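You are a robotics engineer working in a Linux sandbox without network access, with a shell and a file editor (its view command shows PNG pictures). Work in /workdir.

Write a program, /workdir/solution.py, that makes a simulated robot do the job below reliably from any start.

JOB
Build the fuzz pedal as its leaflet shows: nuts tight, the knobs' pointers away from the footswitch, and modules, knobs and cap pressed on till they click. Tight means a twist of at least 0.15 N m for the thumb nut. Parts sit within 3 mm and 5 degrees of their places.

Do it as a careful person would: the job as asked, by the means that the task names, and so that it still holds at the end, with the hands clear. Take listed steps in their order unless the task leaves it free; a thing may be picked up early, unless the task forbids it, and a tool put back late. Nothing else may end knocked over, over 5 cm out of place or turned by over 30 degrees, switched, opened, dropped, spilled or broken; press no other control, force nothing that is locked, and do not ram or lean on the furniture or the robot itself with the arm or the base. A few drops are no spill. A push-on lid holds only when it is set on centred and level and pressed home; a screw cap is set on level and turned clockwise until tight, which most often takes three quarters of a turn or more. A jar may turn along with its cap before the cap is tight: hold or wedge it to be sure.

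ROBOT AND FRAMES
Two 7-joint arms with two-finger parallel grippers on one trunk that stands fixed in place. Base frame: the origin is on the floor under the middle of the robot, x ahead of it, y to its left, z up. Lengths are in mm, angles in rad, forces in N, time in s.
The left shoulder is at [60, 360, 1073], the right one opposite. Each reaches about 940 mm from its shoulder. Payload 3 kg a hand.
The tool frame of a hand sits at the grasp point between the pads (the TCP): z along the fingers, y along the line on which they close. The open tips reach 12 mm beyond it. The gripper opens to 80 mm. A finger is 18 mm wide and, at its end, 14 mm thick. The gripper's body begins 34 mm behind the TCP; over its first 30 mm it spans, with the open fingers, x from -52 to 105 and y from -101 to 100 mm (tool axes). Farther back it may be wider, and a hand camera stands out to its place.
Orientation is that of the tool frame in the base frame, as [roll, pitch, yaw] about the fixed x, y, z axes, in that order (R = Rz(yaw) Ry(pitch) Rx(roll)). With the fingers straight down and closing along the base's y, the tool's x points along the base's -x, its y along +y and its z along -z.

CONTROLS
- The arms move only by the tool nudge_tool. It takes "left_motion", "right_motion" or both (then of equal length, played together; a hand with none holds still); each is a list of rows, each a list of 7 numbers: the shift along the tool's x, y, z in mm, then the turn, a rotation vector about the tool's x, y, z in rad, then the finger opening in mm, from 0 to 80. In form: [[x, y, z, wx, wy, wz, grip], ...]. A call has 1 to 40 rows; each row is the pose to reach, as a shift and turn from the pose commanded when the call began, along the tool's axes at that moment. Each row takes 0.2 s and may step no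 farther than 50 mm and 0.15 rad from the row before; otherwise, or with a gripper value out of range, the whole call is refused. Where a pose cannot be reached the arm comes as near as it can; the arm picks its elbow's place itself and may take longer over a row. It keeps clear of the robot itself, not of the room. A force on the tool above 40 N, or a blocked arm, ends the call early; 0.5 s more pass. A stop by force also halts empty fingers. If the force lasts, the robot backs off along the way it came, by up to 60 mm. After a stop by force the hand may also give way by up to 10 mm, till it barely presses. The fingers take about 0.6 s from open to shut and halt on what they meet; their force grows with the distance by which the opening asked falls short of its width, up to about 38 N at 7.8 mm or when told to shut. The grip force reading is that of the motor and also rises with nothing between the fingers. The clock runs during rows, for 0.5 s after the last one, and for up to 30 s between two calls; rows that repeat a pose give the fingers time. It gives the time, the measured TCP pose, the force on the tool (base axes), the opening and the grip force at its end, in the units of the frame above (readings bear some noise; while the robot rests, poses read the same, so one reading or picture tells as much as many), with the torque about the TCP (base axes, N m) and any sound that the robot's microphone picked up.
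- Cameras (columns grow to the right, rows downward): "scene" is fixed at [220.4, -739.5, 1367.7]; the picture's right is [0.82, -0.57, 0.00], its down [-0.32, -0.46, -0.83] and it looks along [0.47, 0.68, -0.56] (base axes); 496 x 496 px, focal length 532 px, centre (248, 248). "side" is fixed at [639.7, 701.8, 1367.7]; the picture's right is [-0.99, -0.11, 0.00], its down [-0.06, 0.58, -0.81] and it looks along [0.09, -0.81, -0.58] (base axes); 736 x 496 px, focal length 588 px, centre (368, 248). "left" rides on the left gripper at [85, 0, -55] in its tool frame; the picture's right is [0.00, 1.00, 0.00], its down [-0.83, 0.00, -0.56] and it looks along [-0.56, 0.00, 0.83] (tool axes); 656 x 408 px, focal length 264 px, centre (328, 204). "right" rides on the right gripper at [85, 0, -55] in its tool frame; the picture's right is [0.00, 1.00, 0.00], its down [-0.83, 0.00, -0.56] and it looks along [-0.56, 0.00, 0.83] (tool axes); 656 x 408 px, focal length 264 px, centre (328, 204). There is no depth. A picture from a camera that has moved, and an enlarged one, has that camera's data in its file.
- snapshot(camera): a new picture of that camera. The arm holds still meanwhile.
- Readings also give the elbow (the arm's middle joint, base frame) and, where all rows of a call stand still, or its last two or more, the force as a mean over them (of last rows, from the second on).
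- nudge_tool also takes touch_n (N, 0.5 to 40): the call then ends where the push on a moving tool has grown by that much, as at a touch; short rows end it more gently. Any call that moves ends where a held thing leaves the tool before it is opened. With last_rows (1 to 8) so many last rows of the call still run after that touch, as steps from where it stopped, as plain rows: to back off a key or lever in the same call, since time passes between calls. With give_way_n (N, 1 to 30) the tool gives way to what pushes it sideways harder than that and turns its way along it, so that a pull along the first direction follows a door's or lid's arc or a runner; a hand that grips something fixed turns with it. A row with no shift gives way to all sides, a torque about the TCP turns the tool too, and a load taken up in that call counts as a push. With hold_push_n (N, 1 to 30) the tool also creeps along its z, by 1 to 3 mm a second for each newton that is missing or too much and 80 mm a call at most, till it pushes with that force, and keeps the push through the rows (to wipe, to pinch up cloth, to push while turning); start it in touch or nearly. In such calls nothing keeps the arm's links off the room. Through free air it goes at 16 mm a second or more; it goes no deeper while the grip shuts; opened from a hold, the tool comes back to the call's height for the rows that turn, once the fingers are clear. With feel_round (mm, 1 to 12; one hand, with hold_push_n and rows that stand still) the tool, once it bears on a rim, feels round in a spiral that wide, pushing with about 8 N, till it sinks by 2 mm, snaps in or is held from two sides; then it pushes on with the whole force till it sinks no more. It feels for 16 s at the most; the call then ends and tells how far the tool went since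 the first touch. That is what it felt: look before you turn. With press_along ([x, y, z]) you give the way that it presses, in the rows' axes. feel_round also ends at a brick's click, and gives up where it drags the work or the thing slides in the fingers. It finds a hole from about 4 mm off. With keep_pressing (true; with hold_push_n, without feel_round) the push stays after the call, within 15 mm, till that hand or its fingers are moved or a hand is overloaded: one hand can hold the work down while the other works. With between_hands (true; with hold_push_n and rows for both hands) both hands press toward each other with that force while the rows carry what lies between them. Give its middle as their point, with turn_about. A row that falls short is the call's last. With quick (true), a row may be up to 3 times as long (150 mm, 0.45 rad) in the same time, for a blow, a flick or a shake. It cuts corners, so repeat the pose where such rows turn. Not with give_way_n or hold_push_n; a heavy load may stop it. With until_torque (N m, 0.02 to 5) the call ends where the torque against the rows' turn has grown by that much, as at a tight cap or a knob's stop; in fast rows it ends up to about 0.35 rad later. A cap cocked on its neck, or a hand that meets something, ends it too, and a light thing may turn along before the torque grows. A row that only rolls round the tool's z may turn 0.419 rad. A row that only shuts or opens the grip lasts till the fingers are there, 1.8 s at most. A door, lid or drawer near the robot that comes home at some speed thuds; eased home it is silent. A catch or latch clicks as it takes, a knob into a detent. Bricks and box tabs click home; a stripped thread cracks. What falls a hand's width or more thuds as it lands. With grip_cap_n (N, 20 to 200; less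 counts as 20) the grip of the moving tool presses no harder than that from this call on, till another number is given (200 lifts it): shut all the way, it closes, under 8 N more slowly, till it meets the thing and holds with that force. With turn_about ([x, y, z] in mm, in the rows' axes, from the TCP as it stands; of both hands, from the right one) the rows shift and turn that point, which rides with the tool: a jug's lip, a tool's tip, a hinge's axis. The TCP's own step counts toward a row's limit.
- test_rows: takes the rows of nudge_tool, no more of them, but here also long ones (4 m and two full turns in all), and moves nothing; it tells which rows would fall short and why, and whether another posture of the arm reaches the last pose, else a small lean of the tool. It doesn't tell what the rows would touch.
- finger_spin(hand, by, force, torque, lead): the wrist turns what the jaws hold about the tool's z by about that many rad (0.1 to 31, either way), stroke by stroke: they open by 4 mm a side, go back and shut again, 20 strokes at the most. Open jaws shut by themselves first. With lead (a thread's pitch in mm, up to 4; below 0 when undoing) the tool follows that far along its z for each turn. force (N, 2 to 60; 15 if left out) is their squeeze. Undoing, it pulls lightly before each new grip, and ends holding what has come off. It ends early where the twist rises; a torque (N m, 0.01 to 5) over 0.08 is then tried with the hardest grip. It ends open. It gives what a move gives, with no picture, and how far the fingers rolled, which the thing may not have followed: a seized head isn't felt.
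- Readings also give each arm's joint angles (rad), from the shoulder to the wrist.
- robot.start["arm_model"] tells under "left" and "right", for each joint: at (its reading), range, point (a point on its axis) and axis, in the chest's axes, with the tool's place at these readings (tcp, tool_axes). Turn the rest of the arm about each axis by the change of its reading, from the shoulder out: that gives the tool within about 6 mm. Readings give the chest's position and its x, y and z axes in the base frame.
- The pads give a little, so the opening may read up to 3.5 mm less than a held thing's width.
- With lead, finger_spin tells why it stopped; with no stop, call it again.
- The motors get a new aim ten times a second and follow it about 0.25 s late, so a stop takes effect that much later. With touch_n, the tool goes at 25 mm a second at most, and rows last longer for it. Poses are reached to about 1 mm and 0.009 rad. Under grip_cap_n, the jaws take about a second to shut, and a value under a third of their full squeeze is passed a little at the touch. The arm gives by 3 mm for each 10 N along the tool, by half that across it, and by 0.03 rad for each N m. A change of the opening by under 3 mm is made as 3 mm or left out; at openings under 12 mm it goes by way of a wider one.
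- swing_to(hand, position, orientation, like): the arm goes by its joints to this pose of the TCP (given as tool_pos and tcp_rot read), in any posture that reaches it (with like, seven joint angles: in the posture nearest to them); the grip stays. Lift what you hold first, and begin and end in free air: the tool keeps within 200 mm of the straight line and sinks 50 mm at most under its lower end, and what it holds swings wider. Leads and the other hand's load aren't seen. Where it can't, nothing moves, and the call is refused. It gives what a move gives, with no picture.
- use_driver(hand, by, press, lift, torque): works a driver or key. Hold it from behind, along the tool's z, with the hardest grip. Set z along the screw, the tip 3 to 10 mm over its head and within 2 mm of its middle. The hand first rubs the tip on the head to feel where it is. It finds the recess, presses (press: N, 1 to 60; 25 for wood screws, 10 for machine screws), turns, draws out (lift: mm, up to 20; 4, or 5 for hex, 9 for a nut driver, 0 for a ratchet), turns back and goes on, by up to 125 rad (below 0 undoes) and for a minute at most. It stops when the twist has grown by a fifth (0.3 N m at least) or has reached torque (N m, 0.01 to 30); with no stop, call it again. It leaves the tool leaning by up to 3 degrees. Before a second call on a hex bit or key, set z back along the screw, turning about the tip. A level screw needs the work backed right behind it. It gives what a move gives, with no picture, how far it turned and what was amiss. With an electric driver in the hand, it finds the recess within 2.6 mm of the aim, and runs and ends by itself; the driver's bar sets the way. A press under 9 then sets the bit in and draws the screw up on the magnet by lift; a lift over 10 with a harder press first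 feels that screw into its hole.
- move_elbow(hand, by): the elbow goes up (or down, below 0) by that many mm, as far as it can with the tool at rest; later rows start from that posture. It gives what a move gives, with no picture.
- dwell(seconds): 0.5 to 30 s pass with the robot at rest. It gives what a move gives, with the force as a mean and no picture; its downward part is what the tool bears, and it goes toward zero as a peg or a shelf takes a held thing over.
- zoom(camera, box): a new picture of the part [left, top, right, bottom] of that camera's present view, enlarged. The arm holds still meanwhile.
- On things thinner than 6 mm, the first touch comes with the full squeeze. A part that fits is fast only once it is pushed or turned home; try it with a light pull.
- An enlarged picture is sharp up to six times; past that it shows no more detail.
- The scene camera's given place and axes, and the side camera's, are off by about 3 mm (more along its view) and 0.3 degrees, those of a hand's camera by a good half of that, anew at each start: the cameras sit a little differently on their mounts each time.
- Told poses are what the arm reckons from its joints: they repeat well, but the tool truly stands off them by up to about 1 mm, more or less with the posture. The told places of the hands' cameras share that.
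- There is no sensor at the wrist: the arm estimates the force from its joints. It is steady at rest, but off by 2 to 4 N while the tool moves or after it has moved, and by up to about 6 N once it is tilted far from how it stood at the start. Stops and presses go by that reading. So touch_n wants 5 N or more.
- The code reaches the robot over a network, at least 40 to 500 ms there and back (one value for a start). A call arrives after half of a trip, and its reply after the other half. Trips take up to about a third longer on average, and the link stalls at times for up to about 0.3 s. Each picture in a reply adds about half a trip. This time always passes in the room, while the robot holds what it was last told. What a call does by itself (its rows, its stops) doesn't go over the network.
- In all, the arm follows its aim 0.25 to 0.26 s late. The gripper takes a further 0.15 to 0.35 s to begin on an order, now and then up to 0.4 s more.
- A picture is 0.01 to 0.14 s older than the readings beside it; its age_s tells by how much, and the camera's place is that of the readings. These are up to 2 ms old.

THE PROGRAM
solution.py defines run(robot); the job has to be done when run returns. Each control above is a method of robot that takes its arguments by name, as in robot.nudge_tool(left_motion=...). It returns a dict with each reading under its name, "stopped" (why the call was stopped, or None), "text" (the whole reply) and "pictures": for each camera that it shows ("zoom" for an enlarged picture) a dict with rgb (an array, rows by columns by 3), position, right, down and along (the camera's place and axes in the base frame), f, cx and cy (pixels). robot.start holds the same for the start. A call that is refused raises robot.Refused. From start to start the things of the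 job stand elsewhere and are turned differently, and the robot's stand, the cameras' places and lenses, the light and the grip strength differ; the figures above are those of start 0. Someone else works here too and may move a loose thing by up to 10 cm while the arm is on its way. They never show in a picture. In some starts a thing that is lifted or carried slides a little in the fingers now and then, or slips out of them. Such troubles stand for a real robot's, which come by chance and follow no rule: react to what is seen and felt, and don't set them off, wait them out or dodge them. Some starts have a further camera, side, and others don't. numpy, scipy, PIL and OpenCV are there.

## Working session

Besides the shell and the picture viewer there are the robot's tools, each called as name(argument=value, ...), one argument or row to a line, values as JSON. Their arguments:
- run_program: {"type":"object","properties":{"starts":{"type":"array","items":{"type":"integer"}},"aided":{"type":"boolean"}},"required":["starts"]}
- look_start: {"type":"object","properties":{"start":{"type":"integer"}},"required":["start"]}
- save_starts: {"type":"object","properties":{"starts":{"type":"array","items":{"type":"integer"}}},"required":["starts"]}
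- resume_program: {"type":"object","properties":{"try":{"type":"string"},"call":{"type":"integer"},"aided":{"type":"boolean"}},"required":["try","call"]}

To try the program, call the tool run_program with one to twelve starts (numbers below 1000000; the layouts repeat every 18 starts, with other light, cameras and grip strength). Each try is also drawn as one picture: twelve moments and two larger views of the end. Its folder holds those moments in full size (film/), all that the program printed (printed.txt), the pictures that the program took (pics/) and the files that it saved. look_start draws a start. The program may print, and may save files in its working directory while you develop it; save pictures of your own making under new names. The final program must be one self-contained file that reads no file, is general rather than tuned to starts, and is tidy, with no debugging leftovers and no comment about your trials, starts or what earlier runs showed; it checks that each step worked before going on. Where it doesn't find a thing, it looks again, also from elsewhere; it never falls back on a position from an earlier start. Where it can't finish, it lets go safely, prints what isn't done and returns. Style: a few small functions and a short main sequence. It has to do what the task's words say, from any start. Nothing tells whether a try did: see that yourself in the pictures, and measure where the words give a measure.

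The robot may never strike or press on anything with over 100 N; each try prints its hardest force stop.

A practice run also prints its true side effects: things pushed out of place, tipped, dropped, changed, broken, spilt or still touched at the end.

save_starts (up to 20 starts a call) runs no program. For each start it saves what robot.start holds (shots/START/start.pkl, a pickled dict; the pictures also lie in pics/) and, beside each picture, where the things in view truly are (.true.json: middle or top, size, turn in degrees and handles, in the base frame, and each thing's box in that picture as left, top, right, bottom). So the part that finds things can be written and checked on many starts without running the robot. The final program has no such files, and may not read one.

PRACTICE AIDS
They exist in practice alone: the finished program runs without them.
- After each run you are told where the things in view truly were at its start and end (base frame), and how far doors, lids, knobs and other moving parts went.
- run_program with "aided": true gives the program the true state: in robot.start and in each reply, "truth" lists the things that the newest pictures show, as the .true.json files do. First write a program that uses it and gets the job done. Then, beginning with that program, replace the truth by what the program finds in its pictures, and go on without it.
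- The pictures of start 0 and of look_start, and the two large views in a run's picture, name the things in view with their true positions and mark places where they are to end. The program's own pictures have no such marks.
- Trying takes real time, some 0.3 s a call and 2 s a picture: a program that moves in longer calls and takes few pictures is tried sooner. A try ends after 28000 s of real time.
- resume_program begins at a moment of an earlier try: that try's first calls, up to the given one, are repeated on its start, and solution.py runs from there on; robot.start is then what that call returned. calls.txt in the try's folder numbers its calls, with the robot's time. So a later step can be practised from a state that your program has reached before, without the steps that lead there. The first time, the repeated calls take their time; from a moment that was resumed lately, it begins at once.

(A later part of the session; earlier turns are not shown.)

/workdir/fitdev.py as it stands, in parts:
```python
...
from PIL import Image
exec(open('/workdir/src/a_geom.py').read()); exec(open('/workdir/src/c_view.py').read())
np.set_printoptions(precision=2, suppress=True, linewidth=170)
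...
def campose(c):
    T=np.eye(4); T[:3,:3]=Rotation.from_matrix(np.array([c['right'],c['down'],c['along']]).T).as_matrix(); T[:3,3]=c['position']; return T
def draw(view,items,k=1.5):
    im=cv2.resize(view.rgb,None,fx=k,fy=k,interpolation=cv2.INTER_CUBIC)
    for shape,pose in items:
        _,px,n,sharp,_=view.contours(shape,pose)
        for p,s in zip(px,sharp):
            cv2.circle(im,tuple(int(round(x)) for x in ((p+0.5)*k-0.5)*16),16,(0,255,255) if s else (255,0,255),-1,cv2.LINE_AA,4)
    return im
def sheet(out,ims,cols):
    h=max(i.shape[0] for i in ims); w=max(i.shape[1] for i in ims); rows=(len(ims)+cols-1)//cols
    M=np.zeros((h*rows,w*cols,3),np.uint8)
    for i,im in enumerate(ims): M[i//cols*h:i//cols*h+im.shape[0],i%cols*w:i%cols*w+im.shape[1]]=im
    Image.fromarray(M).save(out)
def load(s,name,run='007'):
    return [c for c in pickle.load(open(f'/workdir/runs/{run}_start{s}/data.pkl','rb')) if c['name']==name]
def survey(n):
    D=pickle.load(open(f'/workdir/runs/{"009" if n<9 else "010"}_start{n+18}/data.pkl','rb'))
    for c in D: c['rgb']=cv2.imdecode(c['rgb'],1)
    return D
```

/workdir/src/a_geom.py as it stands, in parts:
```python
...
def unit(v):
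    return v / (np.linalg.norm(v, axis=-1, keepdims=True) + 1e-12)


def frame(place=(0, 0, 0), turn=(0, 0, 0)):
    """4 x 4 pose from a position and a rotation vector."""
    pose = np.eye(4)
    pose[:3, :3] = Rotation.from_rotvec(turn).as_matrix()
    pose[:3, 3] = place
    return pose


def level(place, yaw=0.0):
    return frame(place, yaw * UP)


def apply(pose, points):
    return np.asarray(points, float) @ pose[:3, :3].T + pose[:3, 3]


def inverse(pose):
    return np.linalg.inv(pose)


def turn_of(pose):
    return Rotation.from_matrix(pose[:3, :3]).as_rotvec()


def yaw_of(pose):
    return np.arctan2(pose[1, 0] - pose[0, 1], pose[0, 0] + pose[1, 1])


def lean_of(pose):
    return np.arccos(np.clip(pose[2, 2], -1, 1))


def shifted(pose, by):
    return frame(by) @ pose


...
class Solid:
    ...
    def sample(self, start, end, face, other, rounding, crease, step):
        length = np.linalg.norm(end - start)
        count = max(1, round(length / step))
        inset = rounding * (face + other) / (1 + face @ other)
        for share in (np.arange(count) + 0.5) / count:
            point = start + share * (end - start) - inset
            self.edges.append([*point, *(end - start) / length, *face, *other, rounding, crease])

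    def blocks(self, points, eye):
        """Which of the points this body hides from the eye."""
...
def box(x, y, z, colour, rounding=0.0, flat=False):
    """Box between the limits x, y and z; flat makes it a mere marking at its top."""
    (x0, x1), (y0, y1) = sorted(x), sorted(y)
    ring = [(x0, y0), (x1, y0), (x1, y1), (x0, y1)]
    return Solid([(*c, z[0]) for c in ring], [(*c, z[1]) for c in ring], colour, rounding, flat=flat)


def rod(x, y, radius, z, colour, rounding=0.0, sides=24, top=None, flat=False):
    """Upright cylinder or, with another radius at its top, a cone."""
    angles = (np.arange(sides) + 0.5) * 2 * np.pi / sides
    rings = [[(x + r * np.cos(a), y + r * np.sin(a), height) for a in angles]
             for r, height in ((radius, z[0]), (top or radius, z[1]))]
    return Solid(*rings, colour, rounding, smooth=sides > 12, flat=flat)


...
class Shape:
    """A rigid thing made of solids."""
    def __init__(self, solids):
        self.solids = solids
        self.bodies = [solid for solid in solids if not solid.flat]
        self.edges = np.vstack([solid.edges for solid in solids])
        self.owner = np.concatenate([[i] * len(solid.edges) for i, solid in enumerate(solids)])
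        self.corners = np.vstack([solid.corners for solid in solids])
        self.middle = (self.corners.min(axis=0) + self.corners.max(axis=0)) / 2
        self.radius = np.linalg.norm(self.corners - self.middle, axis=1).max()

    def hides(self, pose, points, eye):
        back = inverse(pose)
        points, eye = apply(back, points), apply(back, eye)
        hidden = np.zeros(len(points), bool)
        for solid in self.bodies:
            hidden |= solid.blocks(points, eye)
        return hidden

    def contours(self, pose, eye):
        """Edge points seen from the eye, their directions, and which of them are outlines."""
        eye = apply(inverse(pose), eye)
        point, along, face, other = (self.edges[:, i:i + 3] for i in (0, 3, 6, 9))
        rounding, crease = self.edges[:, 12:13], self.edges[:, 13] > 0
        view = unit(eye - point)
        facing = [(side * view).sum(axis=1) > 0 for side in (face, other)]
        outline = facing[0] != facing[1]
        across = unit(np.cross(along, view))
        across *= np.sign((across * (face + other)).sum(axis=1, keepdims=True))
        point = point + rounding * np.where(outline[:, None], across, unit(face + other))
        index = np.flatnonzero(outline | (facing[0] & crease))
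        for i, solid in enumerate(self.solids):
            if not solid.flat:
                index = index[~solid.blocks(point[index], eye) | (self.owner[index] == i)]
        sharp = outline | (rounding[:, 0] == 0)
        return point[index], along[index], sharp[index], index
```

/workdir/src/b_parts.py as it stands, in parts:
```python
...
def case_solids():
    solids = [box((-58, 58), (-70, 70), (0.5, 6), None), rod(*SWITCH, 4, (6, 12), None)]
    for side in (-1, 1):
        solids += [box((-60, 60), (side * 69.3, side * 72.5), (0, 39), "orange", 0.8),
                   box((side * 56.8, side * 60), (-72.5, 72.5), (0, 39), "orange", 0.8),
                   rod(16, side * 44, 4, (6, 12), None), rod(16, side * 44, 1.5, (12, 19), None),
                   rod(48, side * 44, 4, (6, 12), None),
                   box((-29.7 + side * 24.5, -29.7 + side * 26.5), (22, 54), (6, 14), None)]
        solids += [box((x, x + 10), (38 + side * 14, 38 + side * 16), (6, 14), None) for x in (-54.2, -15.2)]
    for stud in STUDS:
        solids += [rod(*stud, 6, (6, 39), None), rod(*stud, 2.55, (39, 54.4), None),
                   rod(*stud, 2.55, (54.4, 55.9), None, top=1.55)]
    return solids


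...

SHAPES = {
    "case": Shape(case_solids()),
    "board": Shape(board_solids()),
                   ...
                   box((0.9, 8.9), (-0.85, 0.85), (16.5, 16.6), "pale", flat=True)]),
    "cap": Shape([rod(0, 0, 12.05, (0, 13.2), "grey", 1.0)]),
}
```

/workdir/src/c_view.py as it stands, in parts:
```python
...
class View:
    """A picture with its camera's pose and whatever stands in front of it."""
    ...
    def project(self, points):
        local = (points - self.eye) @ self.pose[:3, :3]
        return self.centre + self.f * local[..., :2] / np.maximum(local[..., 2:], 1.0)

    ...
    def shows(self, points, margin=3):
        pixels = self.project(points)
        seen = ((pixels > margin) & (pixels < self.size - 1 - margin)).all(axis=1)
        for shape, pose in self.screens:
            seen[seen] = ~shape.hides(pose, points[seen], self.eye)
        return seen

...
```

```bash
cd /workdir && cat >> fitdev.py <<'EOF'
import json, glob
KIND={'nine volt battery':'battery','circuit board':'board','pedal lid':'lid','red clipping module':'red','yellow clipping module':'yellow','thumb nut':'nut','pedal knob':'knob','footswitch cap':'cap','pedal board':'mat','pedal case':'case'}
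def truth(n):
    out=[]
    for f in sorted(glob.glob(f'/workdir/shots/{n}/pics/*.true.json')):
        for t in json.load(open(f))['things']:
            k=KIND.get(t['name'])
            if k and not any(o['kind']==k and np.linalg.norm(np.subtract(o['centre'],t['centre']))<3 for o in out): out.append(dict(t,kind=k))
    return out
EOF
python3 -c "
exec(open('fitdev.py').read())
S={}
for n in range(18):
    T=truth(n); D=survey(n)
    for h in ('left','right'):
        w=[c for c in D if c['name']=='wide' and c['hand']==h][0]; v=View(w,campose(w))
        mat=[t for t in T if t['kind']=='mat']
        my=mat[0]['centre'][1] if mat else [t for t in T if t['kind']=='case'][0]['centre'][1] if any(t['kind']=='case' for t in T) else None
        g=np.array([[x,y,748] for x in range(590,920,10) for y in range(-250,250,10)]); px=v.project(g)[v.shows(g)].round().astype(int)
        ref=np.median(w['rgb'][px[:,1],px[:,0]],0)
        S.setdefault('ref',[]).append(ref)
        for c in D:
            if c['name']!='tile' or c['hand']!=h: continue
            v=View(c,campose(c)); im=cv2.GaussianBlur(c['rgb'].astype(np.float32),(0,0),1.2)
            def add(k,P):
                P=np.array([P],float)
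                if v.shows(P,10)[0]:
                    p=v.project(P)[0].round().astype(int); l=np.log((im[p[1],p[0]]+8)/(ref+8)); S.setdefault(k,[]).append([l.mean(),l[0]-l[1],l[1]-l[2]])
            for t in T:
                x,y,_=t['centre']; top=t['foot_top_z'][1] if 'foot_top_z' in t else 748; Y=level((x,y,top),np.radians(t['yaw']+90)); k=t['kind']
                if k in('red','yellow','cap'): add(k,(x,y,top))
                if k=='nut': add(k,apply(Y,(7,0,0)))
                if k=='knob' and t['tilt']==0: add(k,apply(Y,(-4,0,0)))
                if k=='lid' and t['tilt']==0: add(k,apply(Y,(-35,35,-18)))
                if k=='board' and t['tilt']==0: add(k,apply(Y,(15,0,-42)))
                if k=='battery': add('blue',apply(Y,(-20,0,0))); add('cream',apply(Y,(15,0,0)))
                if k=='case': add(k,apply(Y,(30,0,-50))); add('wood',(700,y+400,740)); add('wood',(700,y-420,740)); add('strip',(840,y+252,756))
                if k=='case':
                    for yy in range(-340,341,85): add('mat',(585,y+yy,748)); add('mat',(921,y+yy,748))
for k,a in S.items():
    a=np.array(a); print(k.ljust(7),len(a),*[np.percentile(a[:,i],[0,5,50,95,100]) for i in range(3)])
"
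```

```text
ref     36 [47.   48.75 63.   81.25 84.  ] [47.  47.  60.5 78.  85. ] [37.   37.75 48.5  65.75 70.  ]
blue    18 [-0.48 -0.44 -0.32 -0.3  -0.28] [-0.22 -0.13 -0.07 -0.04 -0.03] [-0.29 -0.29 -0.26 -0.22 -0.22]
wood    28 [-0.42  0.22  0.48  0.77  0.95] [-0.09  0.09  0.21  0.25  0.25] [-0.27  0.14  0.2   0.31  0.34]
case    28 [-0.27 -0.21 -0.05  0.27  0.3 ] [0.47 0.52 0.63 0.69 0.72] [0.06 0.11 0.36 0.54 0.54]
strip   10 [-0.8  -0.7   0.06  0.24  0.27] [-0.5  -0.45  0.23  0.31  0.32] [0.35 0.35 0.38 0.42 0.42]
mat     327 [-0.55 -0.23 -0.01  0.33  0.61] [-0.37 -0.16 -0.06 -0.02  0.66] [-0.15 -0.08 -0.02  0.04  0.63]
red     27 [-0.26 -0.24 -0.12  0.13  0.27] [0.89 0.95 1.04 1.14 1.16] [-0.01  0.01  0.09  0.16  0.17]
nut     46 [-0.42 -0.26 -0.02  0.33  0.46] [0.18 0.22 0.29 0.33 0.35] [0.93 0.97 1.11 1.22 1.38]
cap     26 [0.47 0.49 0.72 0.96 1.  ] [-0.07 -0.05  0.03  0.07  0.09] [-0.13 -0.08 -0.01  0.04  0.11]
knob    59 [-0.65 -0.58 -0.32 -0.11 -0.04] [-0.13 -0.06  0.02  0.06  0.06] [-0.2  -0.14 -0.06  0.01  0.05]
cream   16 [0.64 0.64 0.73 0.78 0.8 ] [-0.04  0.02  0.07  0.09  0.09] [0.05 0.06 0.07 0.1  0.12]
board   12 [-0.64 -0.62 -0.46 -0.37 -0.36] [-0.54 -0.54 -0.42 -0.33 -0.31] [0.32 0.33 0.39 0.46 0.48]
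yellow  24 [-0.01  0.11  0.26  0.48  0.52] [0.08 0.1  0.19 0.24 0.25] [1.02 1.08 1.41 1.62 1.77]
lid     14 [0.   0.1  0.28 0.37 0.37] [0.52 0.55 0.61 0.66 0.66] [0.25 0.27 0.38 0.46 0.49]
```

```bash
cd /workdir && python3 - <<'EOF'
import re
s=open('src/a_geom.py').read()
s=s.replace('''    def contours(self, pose, eye):
        """Edge points seen from the eye, their directions, and which of them are outlines."""''','''    def contours(self, pose, eye, gap):
        """Edge points seen from the eye, about gap apart, with their directions and sharpness."""''')
s=s.replace('''        index = np.flatnonzero(outline | (facing[0] & crease))
''','''        index = np.flatnonzero((outline | (facing[0] & crease)) & (self.rank * gap < self.edges[:, 14]))
''')
s=s.replace('''        return point[index], along[index], sharp[index], index
''','''        return apply(pose, point[index]), along[index] @ pose[:3, :3].T, sharp[index]
''')
s=s.replace('''*face, *other, rounding, crease])''','''*face, *other, rounding, crease, length / count])''')
s=s.replace('''        self.corners = np.vstack([solid.corners for solid in solids])
''','''        self.rank = np.arange(len(self.edges)) * 0.618034 % 1
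        self.corners = np.vstack([solid.corners for solid in solids])
''')
s=s.replace('''        hidden = np.zeros(len(points), bool)
        for solid in self.bodies:
            hidden |= solid.blocks(points, eye)
        return hidden
''','''        hidden = np.zeros(len(points), bool)
        near = np.linalg.norm(np.cross(unit(points - eye), self.middle - eye), axis=1) < self.radius
        for solid in self.bodies if near.any() else ():
            hidden[near] |= solid.blocks(points[near], eye)
        return hidden
''')
open('src/a_geom.py','w').write(s)
EOF
cat > src/c_view.py <<'EOF'


# ---------------------------------------------------------------- pictures

class View:
    """A picture with its camera's pose and whatever stands in front of it."""

    def __init__(self, rgb, f, centre, pose, grey, screens=()):
        self.rgb, self.f, self.centre, self.pose, self.grey = rgb, f, np.array(centre), pose, grey
        self.eye, self.size, self.screens = pose[:3, 3], np.array(rgb.shape[1::-1]), list(screens)
        red, green, blue = cv2.split(np.log(rgb.astype(np.float32) + 20))
        tones = cv2.merge([(red + green + blue) * 0.2, red - green, (red + green) / 2 - blue])
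        self.tones = cv2.GaussianBlur(tones, (0, 0), 0.8)

    def project(self, points):
        local = (points - self.eye) @ self.pose[:3, :3]
        return self.centre + self.f * local[..., :2] / np.maximum(local[..., 2:], 1.0)

    def scale(self, point):
        """Pixels per millimetre at a point."""
        return self.f / max((point - self.eye) @ self.pose[:3, 2], 1.0)

    def ground(self, pixels, height):
        """Where the rays through pixels meet the level plane at a height."""
        slope = (np.asarray(pixels, float) - self.centre) / self.f
        rays = slope @ self.pose[:3, :2].T + self.pose[:3, 2]
        return self.eye + rays * (height - self.eye[2]) / np.minimum(rays[..., 2:], -1e-3)

    def window(self, point, half, grain):
        """The square that reaches half around a point, at one pixel for each grain millimetres."""
        factor, side = 1 / (grain * self.scale(point)), 2 * int(half / grain) + 1
        shift = side // 2 - factor * self.project(point)
        smooth = cv2.GaussianBlur(self.rgb, (0, 0), max(0.4 / factor, 0.3))
        rgb = cv2.warpAffine(smooth, np.c_[factor * np.eye(2), shift], (side, side), borderMode=cv2.BORDER_REPLICATE)
        return View(rgb, self.f * factor, self.centre * factor + shift, self.pose, self.grey, self.screens)

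    def shows(self, points, margin=3):
        pixels = self.project(points)
        seen = ((pixels > margin) & (pixels < self.size - 1 - margin)).all(axis=1)
        for shape, pose in self.screens:
            seen[seen] = ~shape.hides(pose, points[seen], self.eye)
        return seen

    def colours(self):
        """Masks of the kit's colours, judged against the grey of the mat."""
        smooth = cv2.GaussianBlur(self.rgb.astype(np.float32), (0, 0), 1.0)
        red, green, blue = cv2.split(np.log((smooth + 8) / (self.grey + 8)))
        redness, yellowness, light = red - green, green - blue, (red + green + blue) / 3
        around = ndimage.median_filter(cv2.resize(light, (16, 16), interpolation=cv2.INTER_AREA), 5)
        light = light - cv2.resize(around, tuple(self.size))
        neutral = (np.abs(redness - 0.03) < 0.17) & (np.abs(yellowness) < 0.17)
        return {"orange": (redness > 0.45) & (redness < 0.88) & (yellowness < 0.8), "red": redness > 0.75,
                "yellow": (yellowness > 0.7) & (redness > 0) & (redness < 0.55),
                "green": (redness < -0.18) & (yellowness > 0.15), "blue": (yellowness < -0.15) & (redness < 0.2),
                "pale": neutral & (light > 0.2), "dark": neutral & (light < -0.1), "grey": neutral}

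    def contours(self, shape, pose, gap=0.0):
        """Visible edge points of a shape, their pixels, the normals there and their sharpness."""
        points, along, sharp = shape.contours(pose, self.eye, gap)
        seen = self.shows(points)
        pixels = self.project(points[seen])
        tangent = unit(self.project(points[seen] + 0.1 * along[seen]) - pixels)
        return points[seen], pixels, tangent[:, ::-1] * (1, -1), sharp[seen]

    def edge_offsets(self, pixels, normals, reach):
        """For each pixel, how far along its normal the likeliest edge lies, and its contrast."""
        steps = np.arange(-np.ceil(reach) - 2, np.ceil(reach) + 2.1, 0.5)
        profile = 0
        for aside in (-1.5, 0.0, 1.5):
            middle = pixels + aside * normals[:, ::-1] * (1, -1)
            grid = (middle[:, None] + steps[:, None] * normals[:, None]).astype(np.float32)
            profile += cv2.remap(self.tones, grid, None, cv2.INTER_LINEAR, borderMode=cv2.BORDER_REPLICATE) / 3
        slope = np.linalg.norm(profile[:, 4:] - profile[:, :-4], axis=2)
        before, at, after, steps = slope[:, :-2], slope[:, 1:-1], slope[:, 2:], steps[3:-3]
        merit = np.sqrt(at) * (at >= before) * (at > after) * np.exp(-(steps / reach) ** 2)
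        rows, best = np.arange(len(pixels)), merit.argmax(axis=1)
        before, at, after = before[rows, best], at[rows, best], after[rows, best]
        fraction = np.clip((after - before) / (4 * at - 2 * before - 2 * after + 1e-9), -1, 1)
        return steps[best] + 0.5 * fraction, at * (merit[rows, best] > 0)


def fit(shape, pose, views, spread, reach=2.5, axes=np.eye(3)):
    """Moves a shape till its edges lie on those in the views; gives its pose and how well it matches.

    spread tells how far the given pose may be off, in mm along and in rad about the axes."""
    centre, stiffness = apply(pose, shape.middle), 1 / np.square(spread)
    change, fitted = np.zeros(6), pose
    for reach in np.geomspace(reach, 0.4, 8):
        normal, pull, matched = np.diag(stiffness), -stiffness * change, []
        for view in views:
            scale = view.scale(centre)
            points, pixels, normals, sharp = view.contours(shape, fitted, 2 / scale)
            if len(points) < 8:
                continue
            offsets, contrast = view.edge_offsets(pixels, normals, max(1.5, reach * scale))
            grain, strength = max(0.15, 0.35 / scale), np.clip(contrast / 0.1, 0, 1) ** 2
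            weight = strength * np.where(sharp, 1, 0.1) / (1 + (offsets / max(0.6, 0.4 * reach * scale)) ** 2) ** 2
            weight *= 60 / max(len(points), 120) / grain ** 2
            lean = ((pixels - view.centre) * normals).sum(axis=1) / view.f
            across = np.c_[normals, -lean] @ view.pose[:3, :3].T
            rates = np.hstack([across @ axes, np.cross(points - centre, across) @ axes])
            normal = normal + rates.T @ (rates * weight[:, None])
            pull = pull + rates.T @ (weight * offsets / scale)
            matched += list((strength * (np.abs(offsets) < 2 * grain * scale))[sharp])
        change = change + np.linalg.solve(normal, pull)
        fitted = frame(centre + axes @ change[:3], axes @ change[3:]) @ shifted(pose, -centre)
    return fitted, np.sum(matched) / max(len(matched), 20)


def search(shape, guesses, view, span):
    """Slides each guessed pose over a view, by span at most; gives the poses found, the best first."""
    grain, middle = max(0.7, shape.radius / 40), apply(guesses[0], shape.middle)
    view = view.window(middle, 1.15 * shape.radius + span + 4 * grain, grain)
    slide = int(span / grain)
    rightward, downward = (cv2.Sobel(view.tones, cv2.CV_32F, *way, ksize=3) / 4 for way in ((1, 0), (0, 1)))
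    maps = {name: mask.astype(np.float32) for name, mask in view.colours().items()}
    for way, angle in enumerate(np.arange(8) * np.pi / 8):
        slope = np.linalg.norm(rightward * np.cos(angle) + downward * np.sin(angle), axis=2)
        maps[way] = (slope / (slope + 0.1)).astype(np.float32)
    maps = {name: np.pad(values, slide) for name, values in maps.items()}

    def mean(names, pixels):
        spots = zip(names, np.clip(pixels.round().astype(int), 0, view.size - 1))
        return sum(maps[name][v:v + 2 * slide + 1, u:u + 2 * slide + 1] for name, (u, v) in spots) / max(len(names), 10)

    found = []
    for pose in guesses:
        _, pixels, normals, sharp = view.contours(shape, pose, 3 * grain)
        ways = np.round(np.arctan2(normals[sharp, 1], normals[sharp, 0]) * 8 / np.pi).astype(int) % 8
        names, points = shape.patches(pose, view.eye)
        score = np.zeros((2 * slide + 1,) * 2) + mean(ways, pixels[sharp]) + 0.6 * mean(names, view.project(points))
        shift = np.array(np.unravel_index(score.argmax(), score.shape))[::-1] - slide
        centre = apply(pose, shape.middle)
        found.append((score.max(), shifted(pose, view.ground(view.project(centre) + shift, centre[2]) - centre)))
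    return sorted(found, key=lambda entry: -entry[0])
EOF
```

```text
(no output)
```

```bash
cd /workdir && python3 - <<'EOF'
s=open('src/a_geom.py').read()
s=s.replace('''        self.radius = np.linalg.norm(self.corners - self.middle, axis=1).max()
''','''        self.radius = np.linalg.norm(self.corners - self.middle, axis=1).max()
        self.patches = [(solid.colour, 0.7 * corner + 0.3 * solid.corners.mean(axis=0)) for solid in solids
                        if solid.colour for corner in solid.corners[::len(solid.corners) // 8]]
''')
open('src/a_geom.py','w').write(s)
s=open('src/c_view.py').read()
s=s.replace('''        names, points = shape.patches(pose, view.eye)
        score = np.zeros((2 * slide + 1,) * 2) + mean(ways, pixels[sharp]) + 0.6 * mean(names, view.project(points))
''','''        score = mean(ways, pixels[sharp]) + 0.6 * mean(colours, view.project(apply(pose, patches)))
''')
s=s.replace('''    found = []
    for pose in guesses:''','''    found, (colours, patches) = [], zip(*shape.patches)
    for pose in guesses:''')
s=s.replace('''    def colours(self):''','''    def colours(self, grain):''')
s=s.replace('''        around = ndimage.median_filter(cv2.resize(light, (16, 16), interpolation=cv2.INTER_AREA), 5)
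        light = light - cv2.resize(around, tuple(self.size))
''','''        coarse = cv2.resize(light, None, fx=grain / 6, fy=grain / 6, interpolation=cv2.INTER_AREA)
        light = light - cv2.resize(ndimage.median_filter(coarse, 9), light.shape[::-1])
''')
s=s.replace("view.colours().items()","view.colours(grain).items()")
open('src/c_view.py','w').write(s)
s=open('fitdev.py').read()
s=s.replace("exec(open('/workdir/src/c_view.py').read())","exec(open('/workdir/src/b_parts.py').read()); exec(open('/workdir/src/c_view.py').read())")
s=s.replace("_,px,n,sharp,_=view.contours(shape,pose)","_,px,n,sharp=view.contours(shape,pose,2/view.scale(pose[:3,3]))")
s+='''
def mkview(c,grey=np.array([60.,60,48]),pose=None): return View(c['rgb'],c['f'],(c['cx']-.5,c['cy']-.5),campose(c) if pose is None else pose,grey)
def stitched(n):
    D=survey(n); out=[]
    for h in ('left','right'):
        t=[c for c in D if c['name']=='tile' and c['hand']==h]
        rgb=np.vstack([np.hstack([t[0]['rgb'][:,:-2],t[2]['rgb'][:,1:]]),np.hstack([t[1]['rgb'][:,:-2],t[3]['rgb'][:,1:]])])
        v=mkview(dict(t[0],rgb=rgb))
        g=np.array([[x,y,748] for x in range(590,920,10) for y in range(-250,250,10)]); px=v.project(g)[v.shows(g)].round().astype(int)
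        v.grey=np.median(rgb[px[:,1],px[:,0]],0); out.append(v)
    return out
'''
open('fitdev.py','w').write(s)
exec(s)
for n,i in ((8,0),(7,1)):
    v=stitched(n)[i]; my=86
    # ortho at strip top
    xs=np.arange(935,725,-.25); ys=(np.arange(320,170,-.25) if i==0 else np.arange(-170,-320,-.25))+my
    P=np.stack([*np.meshgrid(xs,ys,indexing='ij'),np.full((len(xs),len(ys)),756.)],-1); px=v.project(P).astype(np.float32)
    im=cv2.remap(v.rgb,px,None,cv2.INTER_LINEAR).astype(float)+8; m=(np.log(im[...,0]/im[...,2])>0.6)&(im[...,0]>90)
    k,lab,st,_=cv2.connectedComponentsWithStats(m.astype(np.uint8))
    for s_ in st[1:]:
        if s_[4]>2000: print('x',xs[s_[1]+s_[3]-1]-753,xs[s_[1]]-753,'y',ys[s_[0]+s_[2]-1]-my,ys[s_[0]]-my)
sheet('v/a.png',[w.rgb for w in stitched(7)],1)
EOF
```

```text
x 166.25 182.0 y 170.25 320.0
x 71.0 127.75 y 272.0 280.75
x -2.5 127.75 y 229.25 238.0
x -2.5 127.5 y 245.25 254.0
x 71.25 127.5 y 202.75 211.0
x 19.5 46.25 y 292.0 318.25
x 167.75 182.0 y -319.75 -170.0
x 17.5 117.75 y -278.5 -270.0
x 17.5 117.5 y -219.5 -210.0
```

View /workdir/v/a.png

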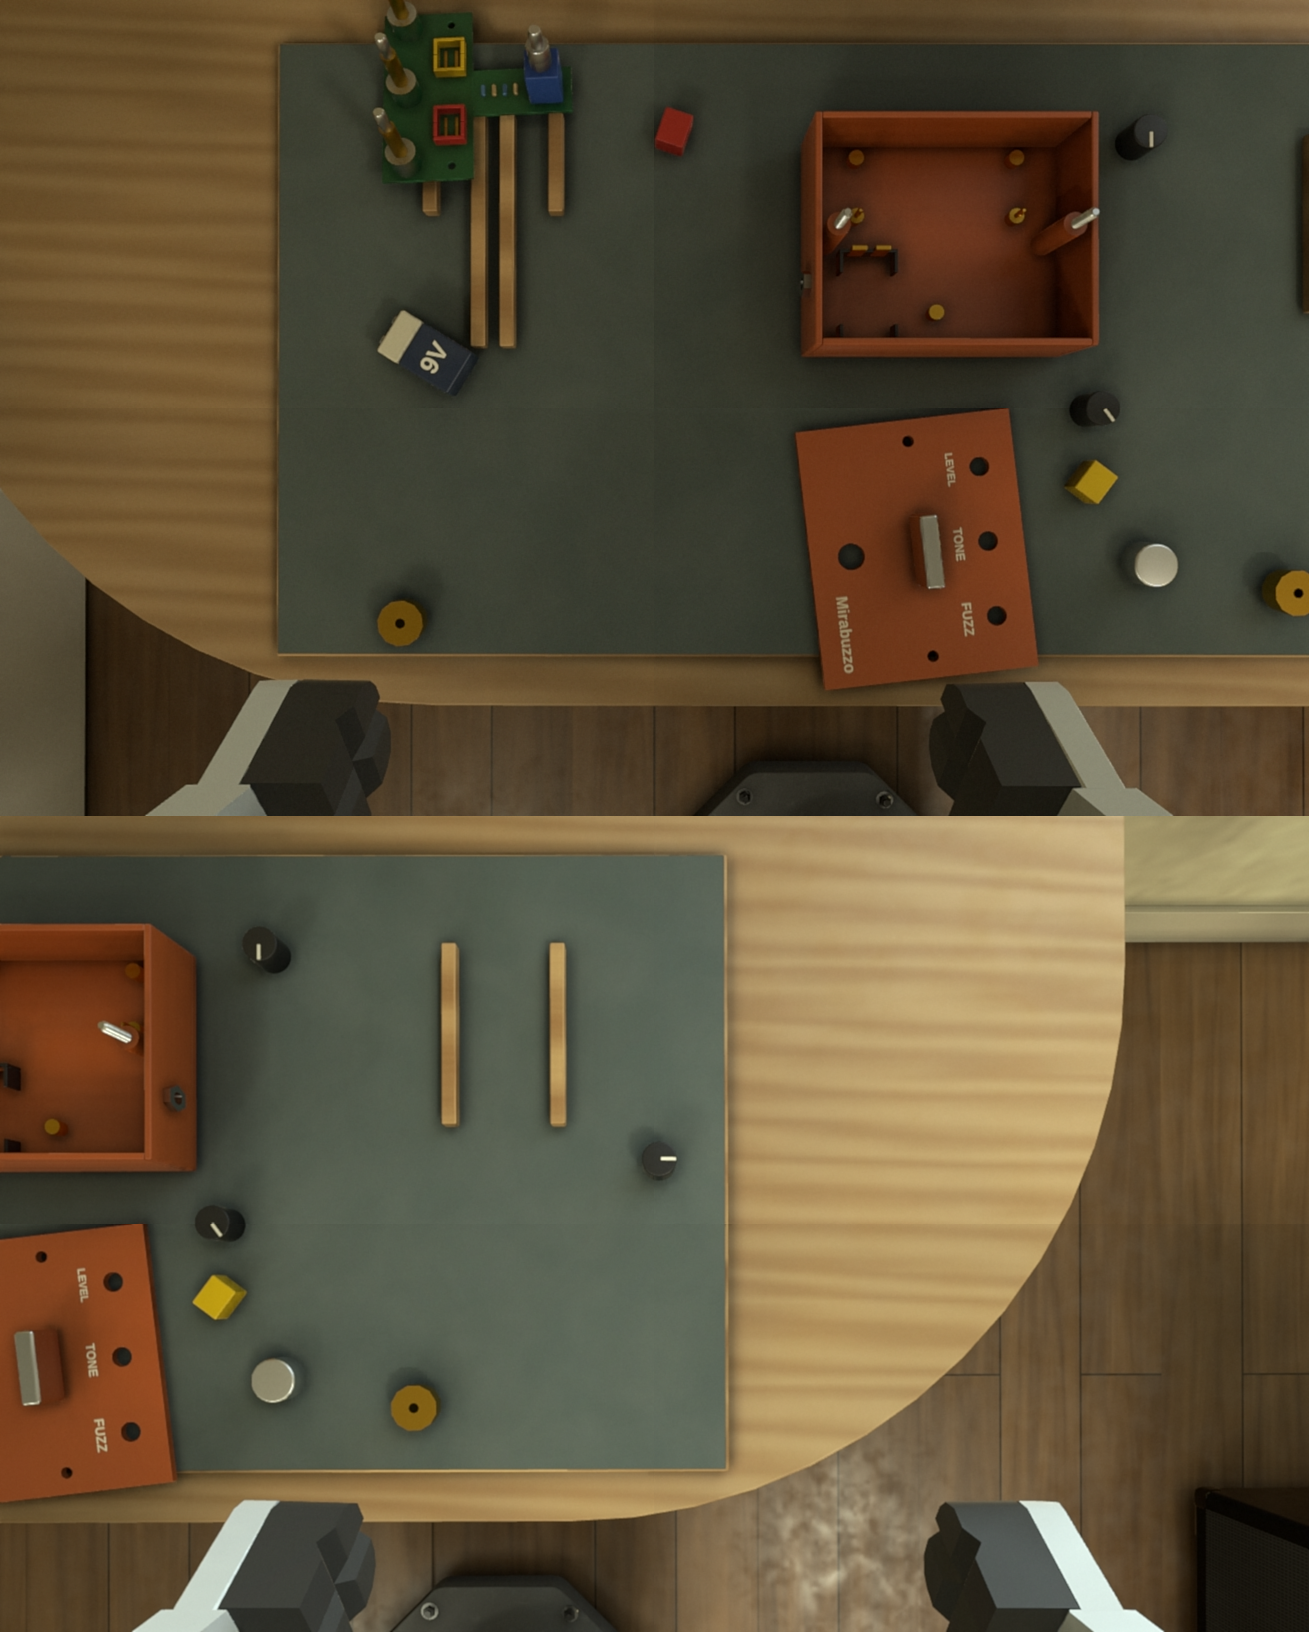

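```bash
cd /workdir && python3 - <<'EOF'
s=open('src/b_parts.py').read()
s=s.replace('''solids = [box((-58, 58), (-70, 70), (0.5, 6), None)''','''solids = [box((-58, 58), (-70, 70), (0.5, 6), "orange")''')
s=s.replace('''SHAPES = {
''','''def mat_solids():
    rests = [((70, 126), 205), ((-4, 126), 232), ((-4, 126), 248), ((70, 126), 275), ((19, 119), -215), ((19, 119), -275)]
    return [box((-175, 175), (-370, 370), (-8, 0), "grey")] + [box(x, (y - 4, y + 4), (0, 8), None) for x, y in rests]


SHAPES = {
    "mat": Shape(mat_solids()),
''')
s=s.replace('''Shape([rod(0, 0, 12.05, (0, 13.2), "grey", 1.0)])''','''Shape([rod(0, 0, 12.05, (0, 13.2), "pale", 1.0)])''')
s+='''KIT = ["case", "lid", "board", "battery", "red", "yellow", "nut", "nut", "cap", "knob", "knob", "knob"]
MAIN_COLOUR = {"case": "orange", "lid": "orange", "board": "green", "battery": "blue", "red": "red",
               "yellow": "yellow", "nut": "yellow", "cap": "pale", "knob": "dark"}

UPRIGHT, LYING, EDGEWAYS = frame(), frame(turn=(0, np.pi / 2, 0)), frame(turn=(np.pi / 2, 0, 0))
# The ways in which a part can rest, each with the number of yaws that look different.
RESTS = {"case": [(UPRIGHT, 90, 1)], "lid": [(UPRIGHT, 90, 1)], "board": [(UPRIGHT, 72, 1)],
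         "battery": [(UPRIGHT, 48, 1)],
         "red": [(LYING, 12, 2), (UPRIGHT, 12, 2), (EDGEWAYS, 12, 2)],
         "yellow": [(LYING, 12, 2), (UPRIGHT, 12, 2), (EDGEWAYS, 12, 2)],
         "nut": [(UPRIGHT, 2, 12)], "cap": [(UPRIGHT, 1, 1)],
         "knob": [(UPRIGHT, 24, 1), (LYING, 24, 1)]}


def resting(shape, turn, place):
    """The pose of a shape that is turned so, with its middle over the place and its lowest point on it."""
    corners = apply(turn, shape.corners)
    return shifted(turn, place - np.r_[apply(turn, shape.middle)[:2], corners[:, 2].min()])


def rest_poses(kind, place):
    return [resting(SHAPES[kind], level((0, 0, 0), 2 * np.pi * i / count / repeats) @ rest, place)
            for rest, count, repeats in RESTS[kind] for i in range(count)]
'''
open('src/b_parts.py','w').write(s)
EOF
cat > t_survey.py <<'EOF'
exec(open('/workdir/fitdev.py').read())
import time
def footprint(shape,pose): return cv2.convexHull(apply(pose,shape.corners)[:,:2].astype(np.float32))
def find_mat(views):
    shape=SHAPES['mat']; guess=level((750,0,748))
    ends=[]
    for v in views:
        grain=1/v.scale(guess[:3,3]); m=v.colours(grain)['grey'].astype(np.uint8)
        m=cv2.morphologyEx(m,cv2.MORPH_OPEN,np.ones((25,25),np.uint8))
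        k,lab,st,_=cv2.connectedComponentsWithStats(m); i=1+st[1:,4].argmax()
        ends.append(v.ground(np.argwhere(lab==i)[::20,::-1],748))
    P=np.vstack(ends); lo,hi=np.percentile(P,[0.5,99.5],axis=0)
    return fit(shape,level((lo+hi)/2),views,[20,20,10,.005,.005,.03],reach=10)
def peaks(view,kind,z,count,taken):
    shape=SHAPES[kind]; grain=1/view.scale(np.array([700,0,z])); size=int(shape.radius/grain)|1
    mask=view.masks[MAIN_COLOUR[kind]].astype(np.float32)
    for s,p in taken:
        for solid in s.bodies: cv2.fillConvexPoly(mask,cv2.convexHull(view.project(apply(p,solid.corners)).astype(np.int32)),0)
    d=cv2.blur(cv2.blur(mask,(size,size)),(size,size)); out=[]
    while len(out)<count and d.max()>0.12:
        v,u=np.unravel_index(d.argmax(),d.shape); val=d[v,u]; cv2.circle(d,(int(u),int(v)),int(1.3*size),0,-1)
        p=view.ground((u,v),z+shape.middle[2])
        if 545<p[0]<975 and abs(p[1])<560: out.append((p,val))
    return out
def find(kind,view,place,span):
    shape=SHAPES[kind]; found=search(shape,rest_poses(kind,place),view,span); picks=[]
    for sc,p in found:
        if all(np.linalg.norm(turn_of(inverse(q)@p))>0.6 for _,q in picks) and len(picks)<3: picks.append((sc,p))
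    big=shape.radius>20
    res=[]
    for sc,p in picks:
        q,m=fit(shape,p,[view],[5,5,6 if big else 1,.1 if big else .02,.1 if big else .02,.2],reach=max(2,shape.radius/15))
        res.append((sc+m,sc,m,q))
    return sorted(res,key=lambda r:-r[0])
if __name__=='__main__':
  for n in map(int,sys.argv[1:]) if len(sys.argv)>1 else range(18):
    t0=time.time(); views=stitched(n); T=truth(n)
    mat,m=find_mat(views); z=mat[2,3]; print('layout',n,'mat',mat[:3,3],round(yaw_of(mat),4),round(m,2))
    for v in views: v.masks=v.colours(1/v.scale(mat[:3,3]))
    taken=[]; line=''
    for kind in dict.fromkeys(KIT):
        shape=SHAPES[kind]; cands=[]; k=KIT.count(kind)
        for v in views:
            for p,val in peaks(v,kind,z,k+(1 if shape.radius>20 else 3),taken):
                if p[1]*np.sign(v.eye[1])<-100: continue
                r=find(kind,v,np.r_[p[:2],z],max(10,.45*shape.radius)); cands.append((r[0],r[1:],val))
        cands.sort(key=lambda c:-c[0][0]); got=[]
        for c in cands:
            if all(np.linalg.norm(apply(c[0][3],shape.middle)-apply(g[0][3],shape.middle))>1.3*shape.radius for g in got): got.append(c)
        for c in got[:k]:
            sc,a,b,p=c[0]; taken.append((shape,p)); mid=apply(p,shape.middle)
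            ts=[t for t in T if t['kind']==kind]
            if not ts: line+=f' {kind}? {a:.2f} {b:.2f};'; continue
            t=min(ts,key=lambda t:np.linalg.norm(mid-t['centre'])); e=np.linalg.norm((mid-t['centre'])[:2]); dy=(np.degrees(yaw_of(p))-t['yaw']-90+180)%360-180
            bad=e>5 or (kind in('case','lid','board','battery','knob') and abs(dy)>10) or (kind in('red','yellow'))!=(lean_of(p)>1)
            line+=f' {kind} {a:.2f}+{b:.2f}'+(f'(alt {c[1][0][0]:.2f})' if shape.radius>20 else '')+(f' BAD e{e:.0f} dy{dy:.0f} lean{lean_of(p):.1f}' if bad else '')
        if len(got)<k: line+=f' {kind} MISSING'
        line+=f' [{got[k][0][1]:.2f}+{got[k][0][2]:.2f}];' if len(got)>k else ';'
    print(line,f'{time.time()-t0:.0f}s',flush=True)
    sheet('v/a.png',[draw(v,taken+[(SHAPES['mat'],mat)],1) for v in views],1)
EOF
python3 t_survey.py 0 7 8 9
```

```text
layout 0 mat [ 754.33 -179.61  749.78] -0.0048 0.13
 case 1.29+0.83(alt 1.36) [0.90+0.15]; lid 1.24+0.61(alt 1.59); board 1.03+0.41(alt 0.80); battery 1.27+0.99(alt 1.45) [0.67+0.29]; red 1.27+0.85; yellow 1.31+0.99 [1.17+0.34]; nut 1.25+0.65 nut 1.28+0.57; cap 1.00+0.66 [0.77+0.18]; knob 1.30+0.98 knob 1.03+0.66 knob 1.06+0.61 [0.97+0.45]; 5s
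layout 7 mat [707.66 102.24 752.09] 0.0003 0.05
 case 1.17+0.78(alt 1.21) [0.93+0.13]; lid 1.20+0.66(alt 1.49); board 0.97+0.28(alt 0.81) BAD e6 dy-2 lean0.0; battery 1.16+0.99(alt 1.59) [0.37+0.17]; red 1.30+0.99; yellow 1.31+0.97 [1.17+0.36]; nut 1.25+0.42 nut 1.25+0.42; cap 0.98+0.48 [0.82+0.18]; knob 1.14+0.75 knob 1.12+0.70 knob 1.04+0.60 [0.64+0.35]; 6s
layout 8 mat [754.55 -71.33 748.31] -0.0008 0.19
 case 1.31+0.77(alt 1.46) [0.85+0.12]; lid 1.24+0.67(alt 1.58); board 1.04+0.58(alt 0.86); battery 1.25+0.97(alt 1.42) [0.62+0.25]; red 1.33+1.00; yellow 1.32+0.98 [1.16+0.33]; nut 1.26+0.49 nut 1.24+0.45; cap 1.00+0.55 [0.83+0.14]; knob 1.15+0.81 knob 1.21+0.73 knob 0.73+0.31 BAD e188 dy105 lean1.6 [0.68+0.29]; 5s
layout 9 mat [ 754.48 -151.45  749.27] -0.0039 0.12
 case 1.30+0.78(alt 1.45) [0.82+0.16]; lid 1.20+0.66(alt 1.48); board 0.99+0.27(alt 0.77); battery 1.25+0.83(alt 1.27) [0.69+0.13]; red 1.29+0.98; yellow 1.31+0.87 [1.10+0.33]; nut 1.27+0.63 nut 1.27+0.58; cap 1.01+0.75 [0.79+0.19]; knob 1.09+0.66 knob 1.03+0.46 knob 0.96+0.44 BAD e464 dy-30 lean1.6 [0.79+0.59]; 6s
```

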